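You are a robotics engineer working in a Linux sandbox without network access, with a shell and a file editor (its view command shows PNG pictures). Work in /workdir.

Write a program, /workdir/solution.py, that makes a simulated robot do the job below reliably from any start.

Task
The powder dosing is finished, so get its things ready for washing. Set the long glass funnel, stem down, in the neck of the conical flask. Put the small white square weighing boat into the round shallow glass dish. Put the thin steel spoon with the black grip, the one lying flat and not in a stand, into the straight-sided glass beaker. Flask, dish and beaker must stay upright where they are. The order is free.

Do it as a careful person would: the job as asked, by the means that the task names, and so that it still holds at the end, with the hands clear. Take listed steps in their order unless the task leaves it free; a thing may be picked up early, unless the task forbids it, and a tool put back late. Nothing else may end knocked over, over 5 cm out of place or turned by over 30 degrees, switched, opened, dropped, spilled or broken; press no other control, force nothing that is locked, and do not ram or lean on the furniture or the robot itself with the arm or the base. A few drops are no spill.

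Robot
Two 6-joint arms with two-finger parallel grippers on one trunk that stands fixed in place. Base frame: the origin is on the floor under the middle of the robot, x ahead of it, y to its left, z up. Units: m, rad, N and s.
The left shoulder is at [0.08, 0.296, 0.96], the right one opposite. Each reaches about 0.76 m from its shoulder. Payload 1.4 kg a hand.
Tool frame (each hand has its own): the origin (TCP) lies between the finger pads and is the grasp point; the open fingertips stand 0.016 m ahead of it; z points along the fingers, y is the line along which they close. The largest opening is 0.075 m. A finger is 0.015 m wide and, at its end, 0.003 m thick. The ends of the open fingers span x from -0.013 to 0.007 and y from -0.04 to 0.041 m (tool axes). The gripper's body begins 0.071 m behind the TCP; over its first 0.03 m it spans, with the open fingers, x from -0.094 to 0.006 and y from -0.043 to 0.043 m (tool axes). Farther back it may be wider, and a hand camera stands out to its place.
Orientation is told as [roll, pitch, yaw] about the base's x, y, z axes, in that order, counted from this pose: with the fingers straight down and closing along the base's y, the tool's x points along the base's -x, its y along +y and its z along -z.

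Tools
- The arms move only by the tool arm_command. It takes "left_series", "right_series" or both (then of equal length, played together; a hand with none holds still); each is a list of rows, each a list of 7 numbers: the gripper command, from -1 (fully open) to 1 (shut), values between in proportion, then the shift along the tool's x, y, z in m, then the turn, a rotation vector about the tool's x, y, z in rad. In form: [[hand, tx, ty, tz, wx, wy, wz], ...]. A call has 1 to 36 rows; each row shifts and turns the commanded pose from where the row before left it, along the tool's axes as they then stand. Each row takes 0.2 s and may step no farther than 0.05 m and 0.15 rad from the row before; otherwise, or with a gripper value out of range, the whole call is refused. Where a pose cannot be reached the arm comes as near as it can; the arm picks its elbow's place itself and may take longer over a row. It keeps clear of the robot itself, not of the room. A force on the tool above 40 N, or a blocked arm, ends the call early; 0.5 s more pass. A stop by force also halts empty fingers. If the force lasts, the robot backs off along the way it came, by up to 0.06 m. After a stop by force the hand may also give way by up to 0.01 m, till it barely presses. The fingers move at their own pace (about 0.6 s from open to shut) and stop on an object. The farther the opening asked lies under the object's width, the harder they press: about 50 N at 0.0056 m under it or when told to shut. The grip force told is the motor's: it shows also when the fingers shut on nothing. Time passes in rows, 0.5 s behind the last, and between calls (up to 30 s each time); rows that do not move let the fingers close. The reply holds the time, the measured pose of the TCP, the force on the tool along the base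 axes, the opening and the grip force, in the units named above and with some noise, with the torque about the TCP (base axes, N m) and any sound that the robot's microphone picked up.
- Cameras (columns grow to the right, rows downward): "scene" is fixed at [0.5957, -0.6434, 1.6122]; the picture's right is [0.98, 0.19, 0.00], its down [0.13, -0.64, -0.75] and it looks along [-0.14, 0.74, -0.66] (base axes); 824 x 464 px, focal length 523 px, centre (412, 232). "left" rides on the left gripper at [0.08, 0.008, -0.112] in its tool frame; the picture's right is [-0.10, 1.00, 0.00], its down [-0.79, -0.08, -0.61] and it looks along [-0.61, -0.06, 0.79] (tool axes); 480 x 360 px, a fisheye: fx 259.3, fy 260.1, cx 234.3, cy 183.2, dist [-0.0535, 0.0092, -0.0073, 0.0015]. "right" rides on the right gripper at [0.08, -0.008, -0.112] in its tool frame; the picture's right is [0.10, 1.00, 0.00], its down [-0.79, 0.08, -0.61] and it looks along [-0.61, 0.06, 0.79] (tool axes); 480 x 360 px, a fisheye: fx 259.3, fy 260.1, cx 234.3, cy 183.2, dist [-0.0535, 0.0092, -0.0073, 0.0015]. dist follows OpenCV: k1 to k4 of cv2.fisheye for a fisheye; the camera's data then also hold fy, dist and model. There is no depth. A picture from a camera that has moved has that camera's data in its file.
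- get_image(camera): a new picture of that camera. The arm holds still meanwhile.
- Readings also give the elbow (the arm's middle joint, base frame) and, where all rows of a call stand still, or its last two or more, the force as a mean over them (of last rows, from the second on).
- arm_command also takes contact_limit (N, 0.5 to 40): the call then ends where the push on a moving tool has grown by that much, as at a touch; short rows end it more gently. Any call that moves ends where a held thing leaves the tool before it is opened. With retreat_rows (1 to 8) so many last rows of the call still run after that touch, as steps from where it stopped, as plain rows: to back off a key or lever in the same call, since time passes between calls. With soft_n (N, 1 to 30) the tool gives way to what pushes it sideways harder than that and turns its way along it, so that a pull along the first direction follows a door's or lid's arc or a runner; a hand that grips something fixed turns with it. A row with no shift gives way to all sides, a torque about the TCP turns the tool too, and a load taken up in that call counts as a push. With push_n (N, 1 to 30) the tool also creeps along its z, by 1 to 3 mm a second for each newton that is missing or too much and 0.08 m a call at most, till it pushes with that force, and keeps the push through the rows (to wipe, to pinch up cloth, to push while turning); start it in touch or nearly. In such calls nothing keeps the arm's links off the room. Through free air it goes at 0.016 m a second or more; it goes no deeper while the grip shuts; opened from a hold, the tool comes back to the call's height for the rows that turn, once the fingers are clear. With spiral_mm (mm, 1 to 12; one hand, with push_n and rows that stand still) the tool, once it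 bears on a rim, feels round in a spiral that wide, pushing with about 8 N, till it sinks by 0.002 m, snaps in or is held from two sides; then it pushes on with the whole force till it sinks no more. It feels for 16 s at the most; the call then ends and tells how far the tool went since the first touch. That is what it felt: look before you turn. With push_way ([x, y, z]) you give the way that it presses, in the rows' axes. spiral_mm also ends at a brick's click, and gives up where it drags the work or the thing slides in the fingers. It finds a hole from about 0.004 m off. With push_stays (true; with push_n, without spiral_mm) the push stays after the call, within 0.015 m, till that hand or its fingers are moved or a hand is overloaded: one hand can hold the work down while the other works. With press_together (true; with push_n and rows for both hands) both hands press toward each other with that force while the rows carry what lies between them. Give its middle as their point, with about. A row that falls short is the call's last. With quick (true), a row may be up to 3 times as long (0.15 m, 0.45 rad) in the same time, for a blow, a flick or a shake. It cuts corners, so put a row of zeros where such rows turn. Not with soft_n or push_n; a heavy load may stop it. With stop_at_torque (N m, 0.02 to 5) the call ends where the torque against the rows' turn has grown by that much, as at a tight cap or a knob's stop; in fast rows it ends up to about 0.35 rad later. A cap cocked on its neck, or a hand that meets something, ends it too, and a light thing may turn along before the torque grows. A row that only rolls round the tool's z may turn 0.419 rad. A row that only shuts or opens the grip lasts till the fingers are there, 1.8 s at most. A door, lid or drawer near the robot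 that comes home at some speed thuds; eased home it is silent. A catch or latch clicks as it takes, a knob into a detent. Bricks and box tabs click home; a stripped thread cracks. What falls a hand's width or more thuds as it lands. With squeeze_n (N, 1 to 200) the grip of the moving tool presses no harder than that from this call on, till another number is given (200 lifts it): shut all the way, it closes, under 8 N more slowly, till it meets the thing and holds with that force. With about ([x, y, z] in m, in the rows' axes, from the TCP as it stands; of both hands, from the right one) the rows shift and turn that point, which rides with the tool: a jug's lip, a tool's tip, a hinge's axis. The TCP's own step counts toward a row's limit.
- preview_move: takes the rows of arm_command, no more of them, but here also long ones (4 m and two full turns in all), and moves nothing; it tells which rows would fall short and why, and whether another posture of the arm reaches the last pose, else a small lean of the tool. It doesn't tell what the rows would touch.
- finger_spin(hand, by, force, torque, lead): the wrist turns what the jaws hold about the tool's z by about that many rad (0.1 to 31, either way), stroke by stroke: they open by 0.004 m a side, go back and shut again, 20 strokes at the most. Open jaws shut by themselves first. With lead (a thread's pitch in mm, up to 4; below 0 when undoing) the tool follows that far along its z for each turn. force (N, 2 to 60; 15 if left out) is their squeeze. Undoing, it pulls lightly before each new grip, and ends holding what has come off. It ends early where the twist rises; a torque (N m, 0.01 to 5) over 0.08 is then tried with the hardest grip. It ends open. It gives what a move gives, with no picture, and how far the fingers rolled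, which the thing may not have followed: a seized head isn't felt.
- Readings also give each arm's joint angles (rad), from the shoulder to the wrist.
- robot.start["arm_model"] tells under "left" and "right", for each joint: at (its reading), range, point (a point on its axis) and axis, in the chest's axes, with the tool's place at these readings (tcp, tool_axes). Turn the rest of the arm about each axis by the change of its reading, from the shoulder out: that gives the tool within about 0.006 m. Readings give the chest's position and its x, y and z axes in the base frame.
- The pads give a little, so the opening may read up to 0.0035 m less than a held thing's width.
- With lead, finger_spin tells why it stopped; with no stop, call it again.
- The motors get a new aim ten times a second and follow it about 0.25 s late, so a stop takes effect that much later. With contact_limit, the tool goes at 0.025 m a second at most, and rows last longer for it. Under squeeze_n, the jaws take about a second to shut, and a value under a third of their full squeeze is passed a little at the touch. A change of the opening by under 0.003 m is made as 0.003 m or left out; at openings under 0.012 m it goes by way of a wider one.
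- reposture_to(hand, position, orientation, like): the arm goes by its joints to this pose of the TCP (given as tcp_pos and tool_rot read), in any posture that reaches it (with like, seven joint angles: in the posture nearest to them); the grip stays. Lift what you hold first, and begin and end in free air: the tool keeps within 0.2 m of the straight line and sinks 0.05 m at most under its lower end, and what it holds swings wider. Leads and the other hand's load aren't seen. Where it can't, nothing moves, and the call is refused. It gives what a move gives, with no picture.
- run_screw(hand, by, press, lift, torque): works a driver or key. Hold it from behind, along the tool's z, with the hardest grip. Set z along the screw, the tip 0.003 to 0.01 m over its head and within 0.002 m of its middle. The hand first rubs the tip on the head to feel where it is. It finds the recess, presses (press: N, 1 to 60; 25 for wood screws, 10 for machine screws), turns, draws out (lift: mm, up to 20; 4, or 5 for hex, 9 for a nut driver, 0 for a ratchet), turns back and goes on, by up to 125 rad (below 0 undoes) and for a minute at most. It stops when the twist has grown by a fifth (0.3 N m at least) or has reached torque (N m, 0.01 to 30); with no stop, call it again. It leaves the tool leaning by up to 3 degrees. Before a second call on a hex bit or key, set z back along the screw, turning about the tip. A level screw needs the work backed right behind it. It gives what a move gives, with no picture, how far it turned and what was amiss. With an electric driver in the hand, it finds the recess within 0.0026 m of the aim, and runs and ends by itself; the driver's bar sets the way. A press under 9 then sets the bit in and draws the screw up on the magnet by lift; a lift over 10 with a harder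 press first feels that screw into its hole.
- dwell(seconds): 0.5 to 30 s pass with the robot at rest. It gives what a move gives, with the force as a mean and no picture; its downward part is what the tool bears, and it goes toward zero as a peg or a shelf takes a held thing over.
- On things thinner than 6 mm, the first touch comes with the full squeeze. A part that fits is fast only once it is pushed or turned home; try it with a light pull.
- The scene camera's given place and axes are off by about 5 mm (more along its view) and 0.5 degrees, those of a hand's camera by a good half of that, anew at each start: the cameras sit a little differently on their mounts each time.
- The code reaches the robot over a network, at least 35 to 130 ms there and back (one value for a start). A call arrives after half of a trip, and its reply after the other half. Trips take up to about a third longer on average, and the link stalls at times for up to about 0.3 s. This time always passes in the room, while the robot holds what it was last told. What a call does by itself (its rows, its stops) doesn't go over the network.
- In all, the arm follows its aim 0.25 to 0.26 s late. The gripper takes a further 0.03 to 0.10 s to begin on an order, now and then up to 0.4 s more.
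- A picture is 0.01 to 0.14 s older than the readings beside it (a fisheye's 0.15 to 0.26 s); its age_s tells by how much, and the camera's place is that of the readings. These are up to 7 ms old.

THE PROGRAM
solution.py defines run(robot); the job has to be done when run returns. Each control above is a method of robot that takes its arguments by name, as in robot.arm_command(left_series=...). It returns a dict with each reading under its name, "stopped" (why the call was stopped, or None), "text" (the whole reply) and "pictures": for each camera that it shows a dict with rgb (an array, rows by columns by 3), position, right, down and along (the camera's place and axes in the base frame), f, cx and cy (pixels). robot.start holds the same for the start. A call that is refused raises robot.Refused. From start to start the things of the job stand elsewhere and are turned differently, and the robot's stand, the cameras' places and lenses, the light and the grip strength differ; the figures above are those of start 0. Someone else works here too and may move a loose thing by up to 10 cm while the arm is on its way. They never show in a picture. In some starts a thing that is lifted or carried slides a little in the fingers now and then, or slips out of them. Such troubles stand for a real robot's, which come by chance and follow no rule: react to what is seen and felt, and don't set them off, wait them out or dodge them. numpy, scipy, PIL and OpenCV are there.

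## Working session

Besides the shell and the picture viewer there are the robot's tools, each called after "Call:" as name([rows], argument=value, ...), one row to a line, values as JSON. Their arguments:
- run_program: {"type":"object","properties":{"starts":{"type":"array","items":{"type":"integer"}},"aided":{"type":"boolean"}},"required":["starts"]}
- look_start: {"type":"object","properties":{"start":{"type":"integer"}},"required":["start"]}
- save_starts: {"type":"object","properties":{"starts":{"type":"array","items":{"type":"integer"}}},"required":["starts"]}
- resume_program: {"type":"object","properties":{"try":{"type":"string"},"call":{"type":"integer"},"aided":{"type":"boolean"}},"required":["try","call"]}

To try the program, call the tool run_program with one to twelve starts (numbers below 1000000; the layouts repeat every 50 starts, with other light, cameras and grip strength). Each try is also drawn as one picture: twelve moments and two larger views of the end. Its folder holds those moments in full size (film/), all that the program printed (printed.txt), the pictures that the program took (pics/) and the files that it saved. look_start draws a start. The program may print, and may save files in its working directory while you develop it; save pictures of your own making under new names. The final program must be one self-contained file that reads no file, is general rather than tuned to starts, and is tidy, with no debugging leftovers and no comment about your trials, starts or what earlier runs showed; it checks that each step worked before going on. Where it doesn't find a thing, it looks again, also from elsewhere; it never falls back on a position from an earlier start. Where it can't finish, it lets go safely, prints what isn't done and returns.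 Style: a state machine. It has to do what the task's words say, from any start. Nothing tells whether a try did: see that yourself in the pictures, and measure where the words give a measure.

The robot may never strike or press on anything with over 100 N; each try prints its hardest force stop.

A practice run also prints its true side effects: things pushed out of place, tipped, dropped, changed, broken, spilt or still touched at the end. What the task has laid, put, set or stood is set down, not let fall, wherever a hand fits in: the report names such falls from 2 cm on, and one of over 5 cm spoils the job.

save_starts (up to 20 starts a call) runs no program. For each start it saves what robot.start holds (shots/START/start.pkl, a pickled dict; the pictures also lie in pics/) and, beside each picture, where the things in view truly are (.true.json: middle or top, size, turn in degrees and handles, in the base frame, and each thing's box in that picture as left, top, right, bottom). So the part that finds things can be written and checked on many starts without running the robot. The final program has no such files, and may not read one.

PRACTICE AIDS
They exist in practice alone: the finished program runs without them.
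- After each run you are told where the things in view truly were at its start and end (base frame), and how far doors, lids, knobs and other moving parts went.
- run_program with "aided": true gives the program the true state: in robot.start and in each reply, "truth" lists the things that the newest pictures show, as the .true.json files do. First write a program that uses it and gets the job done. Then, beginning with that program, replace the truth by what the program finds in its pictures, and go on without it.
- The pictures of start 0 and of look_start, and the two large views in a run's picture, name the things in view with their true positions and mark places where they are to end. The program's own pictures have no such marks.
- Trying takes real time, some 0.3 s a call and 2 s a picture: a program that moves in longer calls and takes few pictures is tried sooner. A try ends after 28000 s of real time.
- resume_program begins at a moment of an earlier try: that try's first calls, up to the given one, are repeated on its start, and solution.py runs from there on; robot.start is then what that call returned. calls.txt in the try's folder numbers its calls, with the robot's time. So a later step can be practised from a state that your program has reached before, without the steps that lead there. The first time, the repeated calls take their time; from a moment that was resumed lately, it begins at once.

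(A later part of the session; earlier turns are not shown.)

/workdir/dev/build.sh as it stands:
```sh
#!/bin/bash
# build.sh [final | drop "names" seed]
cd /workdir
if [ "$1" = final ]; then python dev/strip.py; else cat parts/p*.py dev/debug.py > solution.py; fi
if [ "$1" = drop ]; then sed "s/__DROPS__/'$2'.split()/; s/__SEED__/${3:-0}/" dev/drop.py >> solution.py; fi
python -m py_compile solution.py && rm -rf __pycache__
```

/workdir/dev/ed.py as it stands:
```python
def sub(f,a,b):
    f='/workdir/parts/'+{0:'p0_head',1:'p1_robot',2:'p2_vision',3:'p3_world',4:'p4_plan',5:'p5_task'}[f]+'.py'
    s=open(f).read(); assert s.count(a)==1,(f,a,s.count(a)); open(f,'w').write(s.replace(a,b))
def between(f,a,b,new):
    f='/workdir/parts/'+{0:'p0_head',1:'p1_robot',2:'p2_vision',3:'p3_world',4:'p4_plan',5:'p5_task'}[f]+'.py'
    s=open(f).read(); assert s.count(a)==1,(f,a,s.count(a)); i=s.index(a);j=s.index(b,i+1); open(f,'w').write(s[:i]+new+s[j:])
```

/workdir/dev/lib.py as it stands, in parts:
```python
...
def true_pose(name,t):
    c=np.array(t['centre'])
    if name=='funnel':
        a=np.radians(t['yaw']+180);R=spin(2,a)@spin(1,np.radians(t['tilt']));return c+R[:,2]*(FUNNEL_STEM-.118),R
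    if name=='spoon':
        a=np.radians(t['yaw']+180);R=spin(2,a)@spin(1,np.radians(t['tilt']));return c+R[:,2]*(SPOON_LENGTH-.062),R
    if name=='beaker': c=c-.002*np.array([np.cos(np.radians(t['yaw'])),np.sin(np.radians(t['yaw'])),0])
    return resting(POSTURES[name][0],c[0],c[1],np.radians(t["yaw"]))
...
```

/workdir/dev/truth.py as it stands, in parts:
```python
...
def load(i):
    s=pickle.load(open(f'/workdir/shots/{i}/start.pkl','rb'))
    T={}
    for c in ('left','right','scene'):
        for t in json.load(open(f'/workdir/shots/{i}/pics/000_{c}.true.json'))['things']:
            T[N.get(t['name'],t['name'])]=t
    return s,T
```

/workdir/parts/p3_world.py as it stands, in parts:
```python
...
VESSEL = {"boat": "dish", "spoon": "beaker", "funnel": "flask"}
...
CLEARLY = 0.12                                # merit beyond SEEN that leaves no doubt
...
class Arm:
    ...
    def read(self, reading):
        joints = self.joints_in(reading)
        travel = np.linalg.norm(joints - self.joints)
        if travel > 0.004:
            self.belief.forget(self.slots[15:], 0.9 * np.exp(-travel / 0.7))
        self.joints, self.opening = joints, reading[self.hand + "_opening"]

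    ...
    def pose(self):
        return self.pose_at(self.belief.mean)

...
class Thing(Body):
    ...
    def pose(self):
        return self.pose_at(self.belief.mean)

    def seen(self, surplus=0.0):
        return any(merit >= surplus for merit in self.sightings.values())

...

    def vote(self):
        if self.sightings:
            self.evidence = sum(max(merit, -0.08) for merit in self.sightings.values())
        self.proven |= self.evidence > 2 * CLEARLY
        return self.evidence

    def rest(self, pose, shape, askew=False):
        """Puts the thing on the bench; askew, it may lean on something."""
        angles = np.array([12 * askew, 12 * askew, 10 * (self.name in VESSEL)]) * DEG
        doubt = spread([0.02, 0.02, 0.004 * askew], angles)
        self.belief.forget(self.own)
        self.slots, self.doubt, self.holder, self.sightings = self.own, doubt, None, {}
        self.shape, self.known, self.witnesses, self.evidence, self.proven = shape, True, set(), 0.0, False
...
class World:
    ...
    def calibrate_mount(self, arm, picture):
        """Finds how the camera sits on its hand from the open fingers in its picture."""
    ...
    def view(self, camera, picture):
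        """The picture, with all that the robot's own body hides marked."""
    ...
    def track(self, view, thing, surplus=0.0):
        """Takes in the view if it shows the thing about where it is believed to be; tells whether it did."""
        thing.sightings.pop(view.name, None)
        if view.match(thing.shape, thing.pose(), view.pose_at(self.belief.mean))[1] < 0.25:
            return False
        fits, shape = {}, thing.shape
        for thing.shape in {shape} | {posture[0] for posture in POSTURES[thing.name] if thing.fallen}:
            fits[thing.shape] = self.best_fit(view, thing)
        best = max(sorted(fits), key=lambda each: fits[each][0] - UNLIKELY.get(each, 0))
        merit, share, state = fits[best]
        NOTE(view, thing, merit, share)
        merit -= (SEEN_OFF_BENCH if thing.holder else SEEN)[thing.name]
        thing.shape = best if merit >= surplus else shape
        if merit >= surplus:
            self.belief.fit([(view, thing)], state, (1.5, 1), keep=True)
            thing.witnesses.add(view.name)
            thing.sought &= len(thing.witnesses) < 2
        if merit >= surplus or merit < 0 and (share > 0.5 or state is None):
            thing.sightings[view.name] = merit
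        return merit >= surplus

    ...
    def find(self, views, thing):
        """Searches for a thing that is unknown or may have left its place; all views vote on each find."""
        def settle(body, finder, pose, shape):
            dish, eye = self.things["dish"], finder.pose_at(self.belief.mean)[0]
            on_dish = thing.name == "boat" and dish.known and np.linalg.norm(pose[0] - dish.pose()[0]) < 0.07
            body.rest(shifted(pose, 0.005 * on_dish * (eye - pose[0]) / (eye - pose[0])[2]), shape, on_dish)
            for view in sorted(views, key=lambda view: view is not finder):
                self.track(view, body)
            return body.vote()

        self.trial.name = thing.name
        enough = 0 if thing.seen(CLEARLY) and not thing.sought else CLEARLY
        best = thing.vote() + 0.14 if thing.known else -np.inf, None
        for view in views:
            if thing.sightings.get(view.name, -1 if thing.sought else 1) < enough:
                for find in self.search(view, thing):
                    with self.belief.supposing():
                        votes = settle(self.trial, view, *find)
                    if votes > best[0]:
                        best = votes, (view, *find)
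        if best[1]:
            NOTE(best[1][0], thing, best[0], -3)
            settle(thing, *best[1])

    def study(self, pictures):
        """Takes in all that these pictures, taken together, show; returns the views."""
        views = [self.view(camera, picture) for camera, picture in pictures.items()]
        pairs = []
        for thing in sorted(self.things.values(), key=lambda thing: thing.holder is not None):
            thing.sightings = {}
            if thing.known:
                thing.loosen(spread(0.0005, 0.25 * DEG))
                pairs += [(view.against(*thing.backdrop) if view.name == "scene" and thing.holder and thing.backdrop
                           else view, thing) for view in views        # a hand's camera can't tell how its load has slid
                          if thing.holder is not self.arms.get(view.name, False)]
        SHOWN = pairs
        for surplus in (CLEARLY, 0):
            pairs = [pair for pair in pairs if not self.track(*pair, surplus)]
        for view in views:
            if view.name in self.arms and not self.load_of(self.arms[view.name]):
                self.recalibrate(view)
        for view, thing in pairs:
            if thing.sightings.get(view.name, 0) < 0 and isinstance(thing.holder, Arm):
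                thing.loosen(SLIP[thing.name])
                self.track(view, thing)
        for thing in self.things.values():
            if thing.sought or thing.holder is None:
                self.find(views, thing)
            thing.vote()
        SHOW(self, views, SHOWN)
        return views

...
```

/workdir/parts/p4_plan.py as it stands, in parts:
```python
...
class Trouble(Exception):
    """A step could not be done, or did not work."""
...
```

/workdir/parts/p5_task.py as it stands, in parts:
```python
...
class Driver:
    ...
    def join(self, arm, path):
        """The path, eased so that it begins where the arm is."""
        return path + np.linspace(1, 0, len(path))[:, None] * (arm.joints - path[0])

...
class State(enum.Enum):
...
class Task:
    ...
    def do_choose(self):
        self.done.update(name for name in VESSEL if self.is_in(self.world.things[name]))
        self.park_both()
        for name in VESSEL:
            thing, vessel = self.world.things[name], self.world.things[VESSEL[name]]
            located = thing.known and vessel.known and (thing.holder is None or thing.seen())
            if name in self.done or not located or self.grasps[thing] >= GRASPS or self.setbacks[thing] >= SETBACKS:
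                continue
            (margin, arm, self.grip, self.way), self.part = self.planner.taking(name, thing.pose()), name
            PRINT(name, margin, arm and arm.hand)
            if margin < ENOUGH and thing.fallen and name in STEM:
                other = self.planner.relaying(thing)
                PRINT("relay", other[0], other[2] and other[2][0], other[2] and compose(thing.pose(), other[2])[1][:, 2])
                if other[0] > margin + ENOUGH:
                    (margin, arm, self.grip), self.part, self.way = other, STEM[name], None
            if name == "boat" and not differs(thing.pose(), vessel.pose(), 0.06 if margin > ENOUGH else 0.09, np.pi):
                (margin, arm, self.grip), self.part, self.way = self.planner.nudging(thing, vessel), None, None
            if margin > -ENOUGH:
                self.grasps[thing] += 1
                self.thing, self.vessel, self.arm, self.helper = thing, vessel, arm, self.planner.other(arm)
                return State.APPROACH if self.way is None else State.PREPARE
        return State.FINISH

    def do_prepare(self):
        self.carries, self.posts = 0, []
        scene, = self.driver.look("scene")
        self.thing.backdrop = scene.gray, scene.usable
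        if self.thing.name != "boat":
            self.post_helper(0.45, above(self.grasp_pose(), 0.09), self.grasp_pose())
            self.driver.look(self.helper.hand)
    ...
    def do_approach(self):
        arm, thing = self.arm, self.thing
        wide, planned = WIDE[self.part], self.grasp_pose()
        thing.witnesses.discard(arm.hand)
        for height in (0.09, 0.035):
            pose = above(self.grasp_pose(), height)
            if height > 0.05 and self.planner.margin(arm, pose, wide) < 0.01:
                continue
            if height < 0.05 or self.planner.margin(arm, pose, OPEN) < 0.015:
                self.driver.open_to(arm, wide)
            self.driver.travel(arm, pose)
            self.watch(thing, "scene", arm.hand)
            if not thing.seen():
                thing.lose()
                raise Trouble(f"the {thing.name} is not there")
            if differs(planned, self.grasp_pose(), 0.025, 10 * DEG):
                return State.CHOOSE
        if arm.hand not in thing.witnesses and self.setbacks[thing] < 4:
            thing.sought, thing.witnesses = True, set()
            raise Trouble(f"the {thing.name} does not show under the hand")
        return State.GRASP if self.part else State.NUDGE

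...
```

View /workdir/dev/z.png

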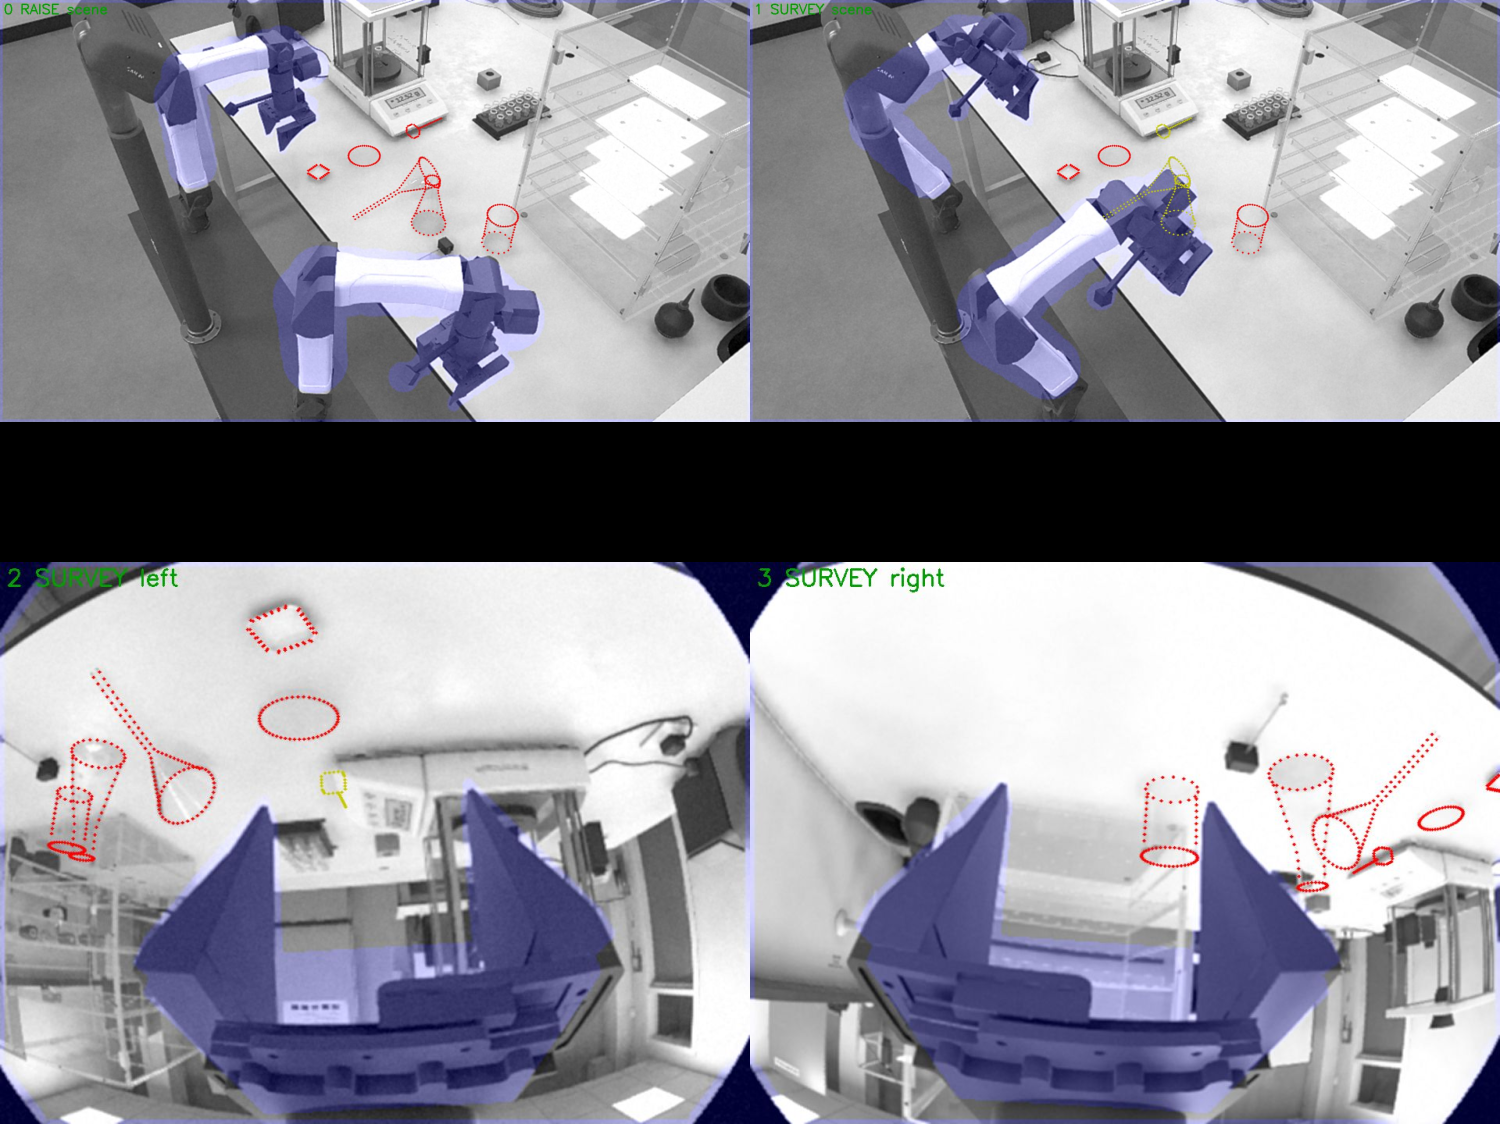

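```bash
cd /workdir/dev; cat > e_.py <<'E'
from ed import *
sub(3,'''    def vote(self):
        if self.sightings:
            self.evidence = sum(max(merit, -0.08) for merit in self.sightings.values())
        self.proven |= self.evidence > 2 * CLEARLY
        return self.evidence
''','''    def vote(self):
        """Sums up the sightings; the search for the thing ends when two cameras bear it out."""
        if self.sightings:
            self.evidence = sum(max(merit, -0.08) for merit in self.sightings.values())
        self.proven |= self.evidence > 2 * CLEARLY
        if len(self.witnesses) > 1 and self.seen() and (self.holder or self.evidence > CLEARLY):
            self.sought = False
        return self.evidence

    def question(self):
        self.sought, self.witnesses = True, set()
''')
sub(3,'''            thing.witnesses.add(view.name)
            thing.sought &= len(thing.witnesses) < 2
''','''            thing.witnesses.add(view.name)
''')
sub(3,'''        best = thing.vote() + 0.14 if thing.known else -np.inf, None
''','''        best = thing.evidence + 0.14 if thing.known else -np.inf, None
''')
sub(3,'''        for thing in self.things.values():
            if thing.sought or thing.holder is None:
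                self.find(views, thing)
            thing.vote()
''','''        for thing in self.things.values():
            thing.vote()
            if thing.sought or thing.holder is None:
                self.find(views, thing)
''')
sub(5,'''            thing.sought, thing.witnesses = True, set()
''','''            thing.question()
''')
sub(5,'''                return State.APPROACH if self.way is None else State.PREPARE
        return State.FINISH
''','''                return State.APPROACH if self.way is None else State.PREPARE
        left = [name for name in VESSEL if name not in self.done]
        if left and self.failures.count(State.CHOOSE) < 2:
            for name in left:
                self.world.things[name].question()
                self.world.things[VESSEL[name]].question()
            raise Trouble(f"no way to take the {left[0]} as things show")
        return State.FINISH
''')
E
python e_.py; ./build.sh; python smoke.py 35 | tail -4; cat truth.py; cat t47.py | head -40; cat replay.py
```

```text
The boat is in the dish.
The spoon is in the beaker.
The funnel is in the flask.
35 t 119 elbow 0.78 real 7
import json,pickle,numpy as np
N={'glass funnel':'funnel','conical flask':'flask','white weighing boat':'boat','petri dish':'dish','powder spoon':'spoon','lab beaker':'beaker'}
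def load(i):
    s=pickle.load(open(f'/workdir/shots/{i}/start.pkl','rb'))
    T={}
    for c in ('left','right','scene'):
        for t in json.load(open(f'/workdir/shots/{i}/pics/000_{c}.true.json'))['things']:
            T[N.get(t['name'],t['name'])]=t
    return s,T
"""open-loop perception on recorded runs: t35.py RUN [last call]; things are lost/fallen or put in vessels by the log's states"""
import sys,os,re,glob,pickle,cv2,numpy as np,time
name=sys.argv[1];upto=int(sys.argv[2]) if len(sys.argv)>2 else 10**6;verbose=len(sys.argv)>3
d=sorted(glob.glob(f'/workdir/runs/{name}'))[-1];start,rep=pickle.load(open(d+'/log.pkl','rb'))
os.makedirs('/tmp/ol/'+name,exist_ok=True);os.chdir('/tmp/ol/'+name)
G={};exec(compile(open('/workdir/solution.py').read(),'sol','exec'),G);globals().update({k:v for k,v in G.items() if not k.startswith('__')})
states={}
for l in open(d+'/log.txt'):
    if l.startswith('=='): states.setdefault(int(l.split()[-1]),[]).append(l.split()[1])
class R: pass
R.start=start;W=World(R);t0=time.time();L={}
def report(i):
    while _D['log']:
        l=_D['log'].pop(0)
        if verbose and i>=int(sys.argv[3]) or 'RECAL' in l or 'TAKEN' in l and i>3: print('  ',l[:230])
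    E={n:t.pose()[0]-_true_pose(n,L[n])[0] for n,t in W.things.items() if t.known and n in L and t.holder is None}
    m=np.median(list(E.values()),0);bad={n:(1000*(e-m)[:2]).round() for n,e in E.items() if np.hypot(*(e-m)[:2])>.006}
    if bad: print(i,_D['state'],'OFF',bad,{n:round(np.degrees(np.arccos(t.pose()[1][2,2]))) for n,t in W.things.items() if n in bad})
W.study({'scene':start['pictures']['scene']})
for a in W.arms.values(): W.calibrate_mount(a,start['pictures'][a.hand])
pics={};held=None
def boat(i):
    t,v=W.things['boat'],W.things['dish'];lg=[l for l in _D['log'] if 'boa' in l];_D['log'].clear()
    if verbose and i>=int(sys.argv[3]): print(*[l[:200] for l in lg],sep='\n')
    if t.known and 'boat' in L and np.hypot(*np.subtract(L['boat']['centre'],L['dish']['centre'])[:2])<.08:
        e=compose(t.pose(),(.005*UP,np.eye(3)))[0]-v.pose()[0]
        print(name,i,_D['state'],t.shape[:2],{k[0]:round(float(v),2) for k,v in t.sightings.items()},(1000*e).round(),(1000*(np.array(L['boat']['centre'])-L['dish']['centre']+[0,0,.007])).round(),'tilt',round(np.degrees(np.arccos(t.pose()[1][2,2]))),L['boat']['tilt'],flush=True)

for i,(k,a,x) in enumerate(rep[:upto]+[('end',0,0)]):
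    if pics and (k!='get_image' or a['camera'] in pics or i in states): W.study(pics);pics={};boat(i)
    for s in states.get(i,[]):
        _D['state']=s
        if s=='LIFT':
            arm=min(W.arms.values(),key=lambda a:a.pose()[0][2]);held=min((W.things[n] for n in VESSEL if W.things[n].known),key=lambda t:np.linalg.norm(t.pose()[0]-arm.pose()[0]));held.lose();held.sought=False
        if s=='RECOVER' and held: held.sought=held.fallen=True;held=None
        if s=='CHECK' and held: held.sought=held.fallen=True;held=None
    if k=='arm_command':
        for arm in W.arms.values(): arm.read(x)
    elif k=='get_image':
        p=x['pictures'][a['camera']];p['rgb']=cv2.imdecode(p['rgb'],1);pics[a['camera']]=p;L.update({_TN.get(t['name']):t for t in x.get('truth',[])})
"""replay(run, hook): runs a try's own solution.py on its recorded replies; hook(G,W,view,n,state) after each picture"""
import glob,pickle,cv2,numpy as np,os
class End(BaseException): pass
def replay(name,hook,upto=10**9,src=None):
    d=sorted(glob.glob(f'/workdir/runs/{name}'))[-1];start,rep=pickle.load(open(d+'/log.pkl','rb'))
    G={};exec(compile(src or open(d+'/solution.py').read(),'sol','exec'),G);it=iter(rep)
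    class R:
        class Refused(Exception): pass
        def nxt(s,kind):
            k,a,x=next(it)
            if k!=kind: print('diverged');raise End
            return x
        def get_image(s,**k):
            x=s.nxt('get_image')
            for p in x['pictures'].values(): p['rgb']=cv2.imdecode(p['rgb'],1)
            return x
        def arm_command(s,**k): return s.nxt('arm_command')
    R.start=start;D=G['_D']
    def show(W,view,views):
        hook(G,W,view,D['n'],D['state']);D['n']+=1
        if D['n']>upto: raise End
    G['SHOW']=show
    try: G['_run'](G['_Spy'](R()))
    except (End,StopIteration): pass
    return G
```

Call:
save_starts(starts=[100,101,103,104,106,107,108,109,111,112,113,114,115,116,117,118,119,120,121,122])

```text
shots/100: start.pkl, pics/000_scene.true.json, pics/000_right.true.json, pics/000_left.true.json
shots/101: start.pkl, pics/000_scene.true.json, pics/000_right.true.json, pics/000_left.true.json
shots/103: start.pkl, pics/000_scene.true.json, pics/000_right.true.json, pics/000_left.true.json
shots/104: start.pkl, pics/000_scene.true.json, pics/000_right.true.json, pics/000_left.true.json
shots/106: start.pkl, pics/000_scene.true.json, pics/000_right.true.json, pics/000_left.true.json
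shots/107: start.pkl, pics/000_scene.true.json, pics/000_right.true.json, pics/000_left.true.json
shots/108: start.pkl, pics/000_scene.true.json, pics/000_right.true.json, pics/000_left.true.json
shots/109: start.pkl, pics/000_scene.true.json, pics/000_right.true.json, pics/000_left.true.json
shots/111: start.pkl, pics/000_scene.true.json, pics/000_right.true.json, pics/000_left.true.json
shots/112: start.pkl, pics/000_scene.true.json, pics/000_right.true.json, pics/000_left.true.json
shots/113: start.pkl, pics/000_scene.true.json, pics/000_right.true.json, pics/000_left.true.json
shots/114: start.pkl, pics/000_scene.true.json, pics/000_right.true.json, pics/000_left.true.json
shots/115: start.pkl, pics/000_scene.true.json, pics/000_right.true.json, pics/000_left.true.json
shots/116: start.pkl, pics/000_scene.true.json, pics/000_right.true.json, pics/000_left.true.json
shots/117: start.pkl, pics/000_scene.true.json, pics/000_right.true.json, pics/000_left.true.json
shots/118: start.pkl, pics/000_scene.true.json, pics/000_right.true.json, pics/000_left.true.json
shots/119: start.pkl, pics/000_scene.true.json, pics/000_right.true.json, pics/000_left.true.json
shots/120: start.pkl, pics/000_scene.true.json, pics/000_right.true.json, pics/000_left.true.json
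shots/121: start.pkl, pics/000_scene.true.json, pics/000_right.true.json, pics/000_left.true.json
shots/122: start.pkl, pics/000_scene.true.json, pics/000_right.true.json, pics/000_left.true.json
```

Call:
save_starts(starts=[123,124,125,126,127,128,129,130,131,132,133,134,135,136,137,138,139,150,151,152])

```text
shots/123: start.pkl, pics/000_scene.true.json, pics/000_right.true.json, pics/000_left.true.json
shots/124: start.pkl, pics/000_scene.true.json, pics/000_right.true.json, pics/000_left.true.json
shots/125: start.pkl, pics/000_scene.true.json, pics/000_right.true.json, pics/000_left.true.json
shots/126: start.pkl, pics/000_scene.true.json, pics/000_right.true.json, pics/000_left.true.json
shots/127: start.pkl, pics/000_scene.true.json, pics/000_right.true.json, pics/000_left.true.json
shots/128: start.pkl, pics/000_scene.true.json, pics/000_right.true.json, pics/000_left.true.json
shots/129: start.pkl, pics/000_scene.true.json, pics/000_right.true.json, pics/000_left.true.json
shots/130: start.pkl, pics/000_scene.true.json, pics/000_right.true.json, pics/000_left.true.json
shots/131: start.pkl, pics/000_scene.true.json, pics/000_right.true.json, pics/000_left.true.json
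shots/132: start.pkl, pics/000_scene.true.json, pics/000_right.true.json, pics/000_left.true.json
shots/133: start.pkl, pics/000_scene.true.json, pics/000_right.true.json, pics/000_left.true.json
shots/134: start.pkl, pics/000_scene.true.json, pics/000_right.true.json, pics/000_left.true.json
shots/135: start.pkl, pics/000_scene.true.json, pics/000_right.true.json, pics/000_left.true.json
shots/136: start.pkl, pics/000_scene.true.json, pics/000_right.true.json, pics/000_left.true.json
shots/137: start.pkl, pics/000_scene.true.json, pics/000_right.true.json, pics/000_left.true.json
shots/138: start.pkl, pics/000_scene.true.json, pics/000_right.true.json, pics/000_left.true.json
shots/139: start.pkl, pics/000_scene.true.json, pics/000_right.true.json, pics/000_left.true.json
shots/150: start.pkl, pics/000_scene.true.json, pics/000_right.true.json, pics/000_left.true.json
shots/151: start.pkl, pics/000_scene.true.json, pics/000_right.true.json, pics/000_left.true.json
shots/152: start.pkl, pics/000_scene.true.json, pics/000_right.true.json, pics/000_left.true.json
```

Call:
save_starts(starts=[153,154,155,156,157,158,159,160,161,162,163,164,165,166,167,168,169,170,171,172])

```text
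shots/153: start.pkl, pics/000_scene.true.json, pics/000_right.true.json, pics/000_left.true.json
shots/154: start.pkl, pics/000_scene.true.json, pics/000_right.true.json, pics/000_left.true.json
shots/155: start.pkl, pics/000_scene.true.json, pics/000_right.true.json, pics/000_left.true.json
shots/156: start.pkl, pics/000_scene.true.json, pics/000_right.true.json, pics/000_left.true.json
shots/157: start.pkl, pics/000_scene.true.json, pics/000_right.true.json, pics/000_left.true.json
shots/158: start.pkl, pics/000_scene.true.json, pics/000_right.true.json, pics/000_left.true.json
shots/159: start.pkl, pics/000_scene.true.json, pics/000_right.true.json, pics/000_left.true.json
shots/160: start.pkl, pics/000_scene.true.json, pics/000_right.true.json, pics/000_left.true.json
shots/161: start.pkl, pics/000_scene.true.json, pics/000_right.true.json, pics/000_left.true.json
shots/162: start.pkl, pics/000_scene.true.json, pics/000_right.true.json, pics/000_left.true.json
shots/163: start.pkl, pics/000_scene.true.json, pics/000_right.true.json, pics/000_left.true.json
shots/164: start.pkl, pics/000_scene.true.json, pics/000_right.true.json, pics/000_left.true.json
shots/165: start.pkl, pics/000_scene.true.json, pics/000_right.true.json, pics/000_left.true.json
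shots/166: start.pkl, pics/000_scene.true.json, pics/000_right.true.json, pics/000_left.true.json
shots/167: start.pkl, pics/000_scene.true.json, pics/000_right.true.json, pics/000_left.true.json
shots/168: start.pkl, pics/000_scene.true.json, pics/000_right.true.json, pics/000_left.true.json
shots/169: start.pkl, pics/000_scene.true.json, pics/000_right.true.json, pics/000_left.true.json
shots/170: start.pkl, pics/000_scene.true.json, pics/000_right.true.json, pics/000_left.true.json
shots/171: start.pkl, pics/000_scene.true.json, pics/000_right.true.json, pics/000_left.true.json
shots/172: start.pkl, pics/000_scene.true.json, pics/000_right.true.json, pics/000_left.true.json
```

Call:
save_starts(starts=[173,174,175,176,177,178,179,180,181,182,183,184,185,186,187,188,189,200,201,202])

```text
shots/173: start.pkl, pics/000_scene.true.json, pics/000_right.true.json, pics/000_left.true.json
shots/174: start.pkl, pics/000_scene.true.json, pics/000_right.true.json, pics/000_left.true.json
shots/175: start.pkl, pics/000_scene.true.json, pics/000_right.true.json, pics/000_left.true.json
shots/176: start.pkl, pics/000_scene.true.json, pics/000_right.true.json, pics/000_left.true.json
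shots/177: start.pkl, pics/000_scene.true.json, pics/000_right.true.json, pics/000_left.true.json
shots/178: start.pkl, pics/000_scene.true.json, pics/000_right.true.json, pics/000_left.true.json
shots/179: start.pkl, pics/000_scene.true.json, pics/000_right.true.json, pics/000_left.true.json
shots/180: start.pkl, pics/000_scene.true.json, pics/000_right.true.json, pics/000_left.true.json
shots/181: start.pkl, pics/000_scene.true.json, pics/000_right.true.json, pics/000_left.true.json
shots/182: start.pkl, pics/000_scene.true.json, pics/000_right.true.json, pics/000_left.true.json
shots/183: start.pkl, pics/000_scene.true.json, pics/000_right.true.json, pics/000_left.true.json
shots/184: start.pkl, pics/000_scene.true.json, pics/000_right.true.json, pics/000_left.true.json
shots/185: start.pkl, pics/000_scene.true.json, pics/000_right.true.json, pics/000_left.true.json
shots/186: start.pkl, pics/000_scene.true.json, pics/000_right.true.json, pics/000_left.true.json
shots/187: start.pkl, pics/000_scene.true.json, pics/000_right.true.json, pics/000_left.true.json
shots/188: start.pkl, pics/000_scene.true.json, pics/000_right.true.json, pics/000_left.true.json
shots/189: start.pkl, pics/000_scene.true.json, pics/000_right.true.json, pics/000_left.true.json
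shots/200: start.pkl, pics/000_scene.true.json, pics/000_right.true.json, pics/000_left.true.json
shots/201: start.pkl, pics/000_scene.true.json, pics/000_right.true.json, pics/000_left.true.json
shots/202: start.pkl, pics/000_scene.true.json, pics/000_right.true.json, pics/000_left.true.json
```

```bash
cd /workdir/dev; cat > t56.py <<'E'
import sys,numpy as np,glob,lib,cv2
cv2.setNumThreads(1)
from truth import load
G={};exec(''.join(open(f).read() for f in sorted(glob.glob(f'/workdir/parts/p*.py'))),G)
for i in map(int,sys.argv[1:]):
    start,T=load(i)
    W=G['World'](type('r',(),{'start':start}));W.study({'scene':start['pictures']['scene']});out=[]
    for n,t in W.things.items():
        if not t.known: out.append(f'{n} MISSING');continue
        e=np.linalg.norm(t.pose()[0]-lib.true_pose(n,T[n])[0])
        if e>.03: out.append(f'{n} FALSE {t.pose()[0][:2].round(2)} ev {t.evidence:.2f}')
        elif n in('spoon','funnel') and t.pose()[1][:,2]@lib.true_pose(n,T[n])[1][:,2]<.97: out.append(f'{n} TURNED ev {t.evidence:.2f}')
    mounts=[]
    for a in W.arms.values():
        W.calibrate_mount(a,start['pictures'][a.hand])
        if not W.belief.mean[a.mount_slots].any(): out.append(a.hand+' NOMOUNT')
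    print(i,out,flush=True)
E
L=$(ls ../shots | awk '$1>=100' | sort -n); A=$(echo "$L" | awk 'NR%2'); B=$(echo "$L" | awk 'NR%2==0'); export OMP_NUM_THREADS=1 OPENBLAS_NUM_THREADS=1; (python t56.py $A > a.txt & python t56.py $B > b.txt; wait); cat a.txt b.txt | sort -n | grep -v '\[\]'; cat a.txt b.txt | wc -l
```

```text
101 ['spoon MISSING']
113 ['boat MISSING']
114 ['spoon FALSE [0.78 0.3 ] ev 0.07', 'boat FALSE [ 0.86 -0.33] ev 0.24']
115 ['flask MISSING']
119 ['boat MISSING']
126 ['spoon MISSING']
127 ['boat MISSING']
129 ['boat MISSING']
133 ['boat MISSING']
158 ['boat MISSING']
159 ['spoon MISSING']
160 ['spoon MISSING']
162 ['boat MISSING']
165 ['boat MISSING']
173 ['spoon FALSE [0.73 0.26] ev 0.09']
174 ['boat MISSING']
182 ['boat MISSING']
185 ['spoon MISSING']
186 ['spoon MISSING']
80
```

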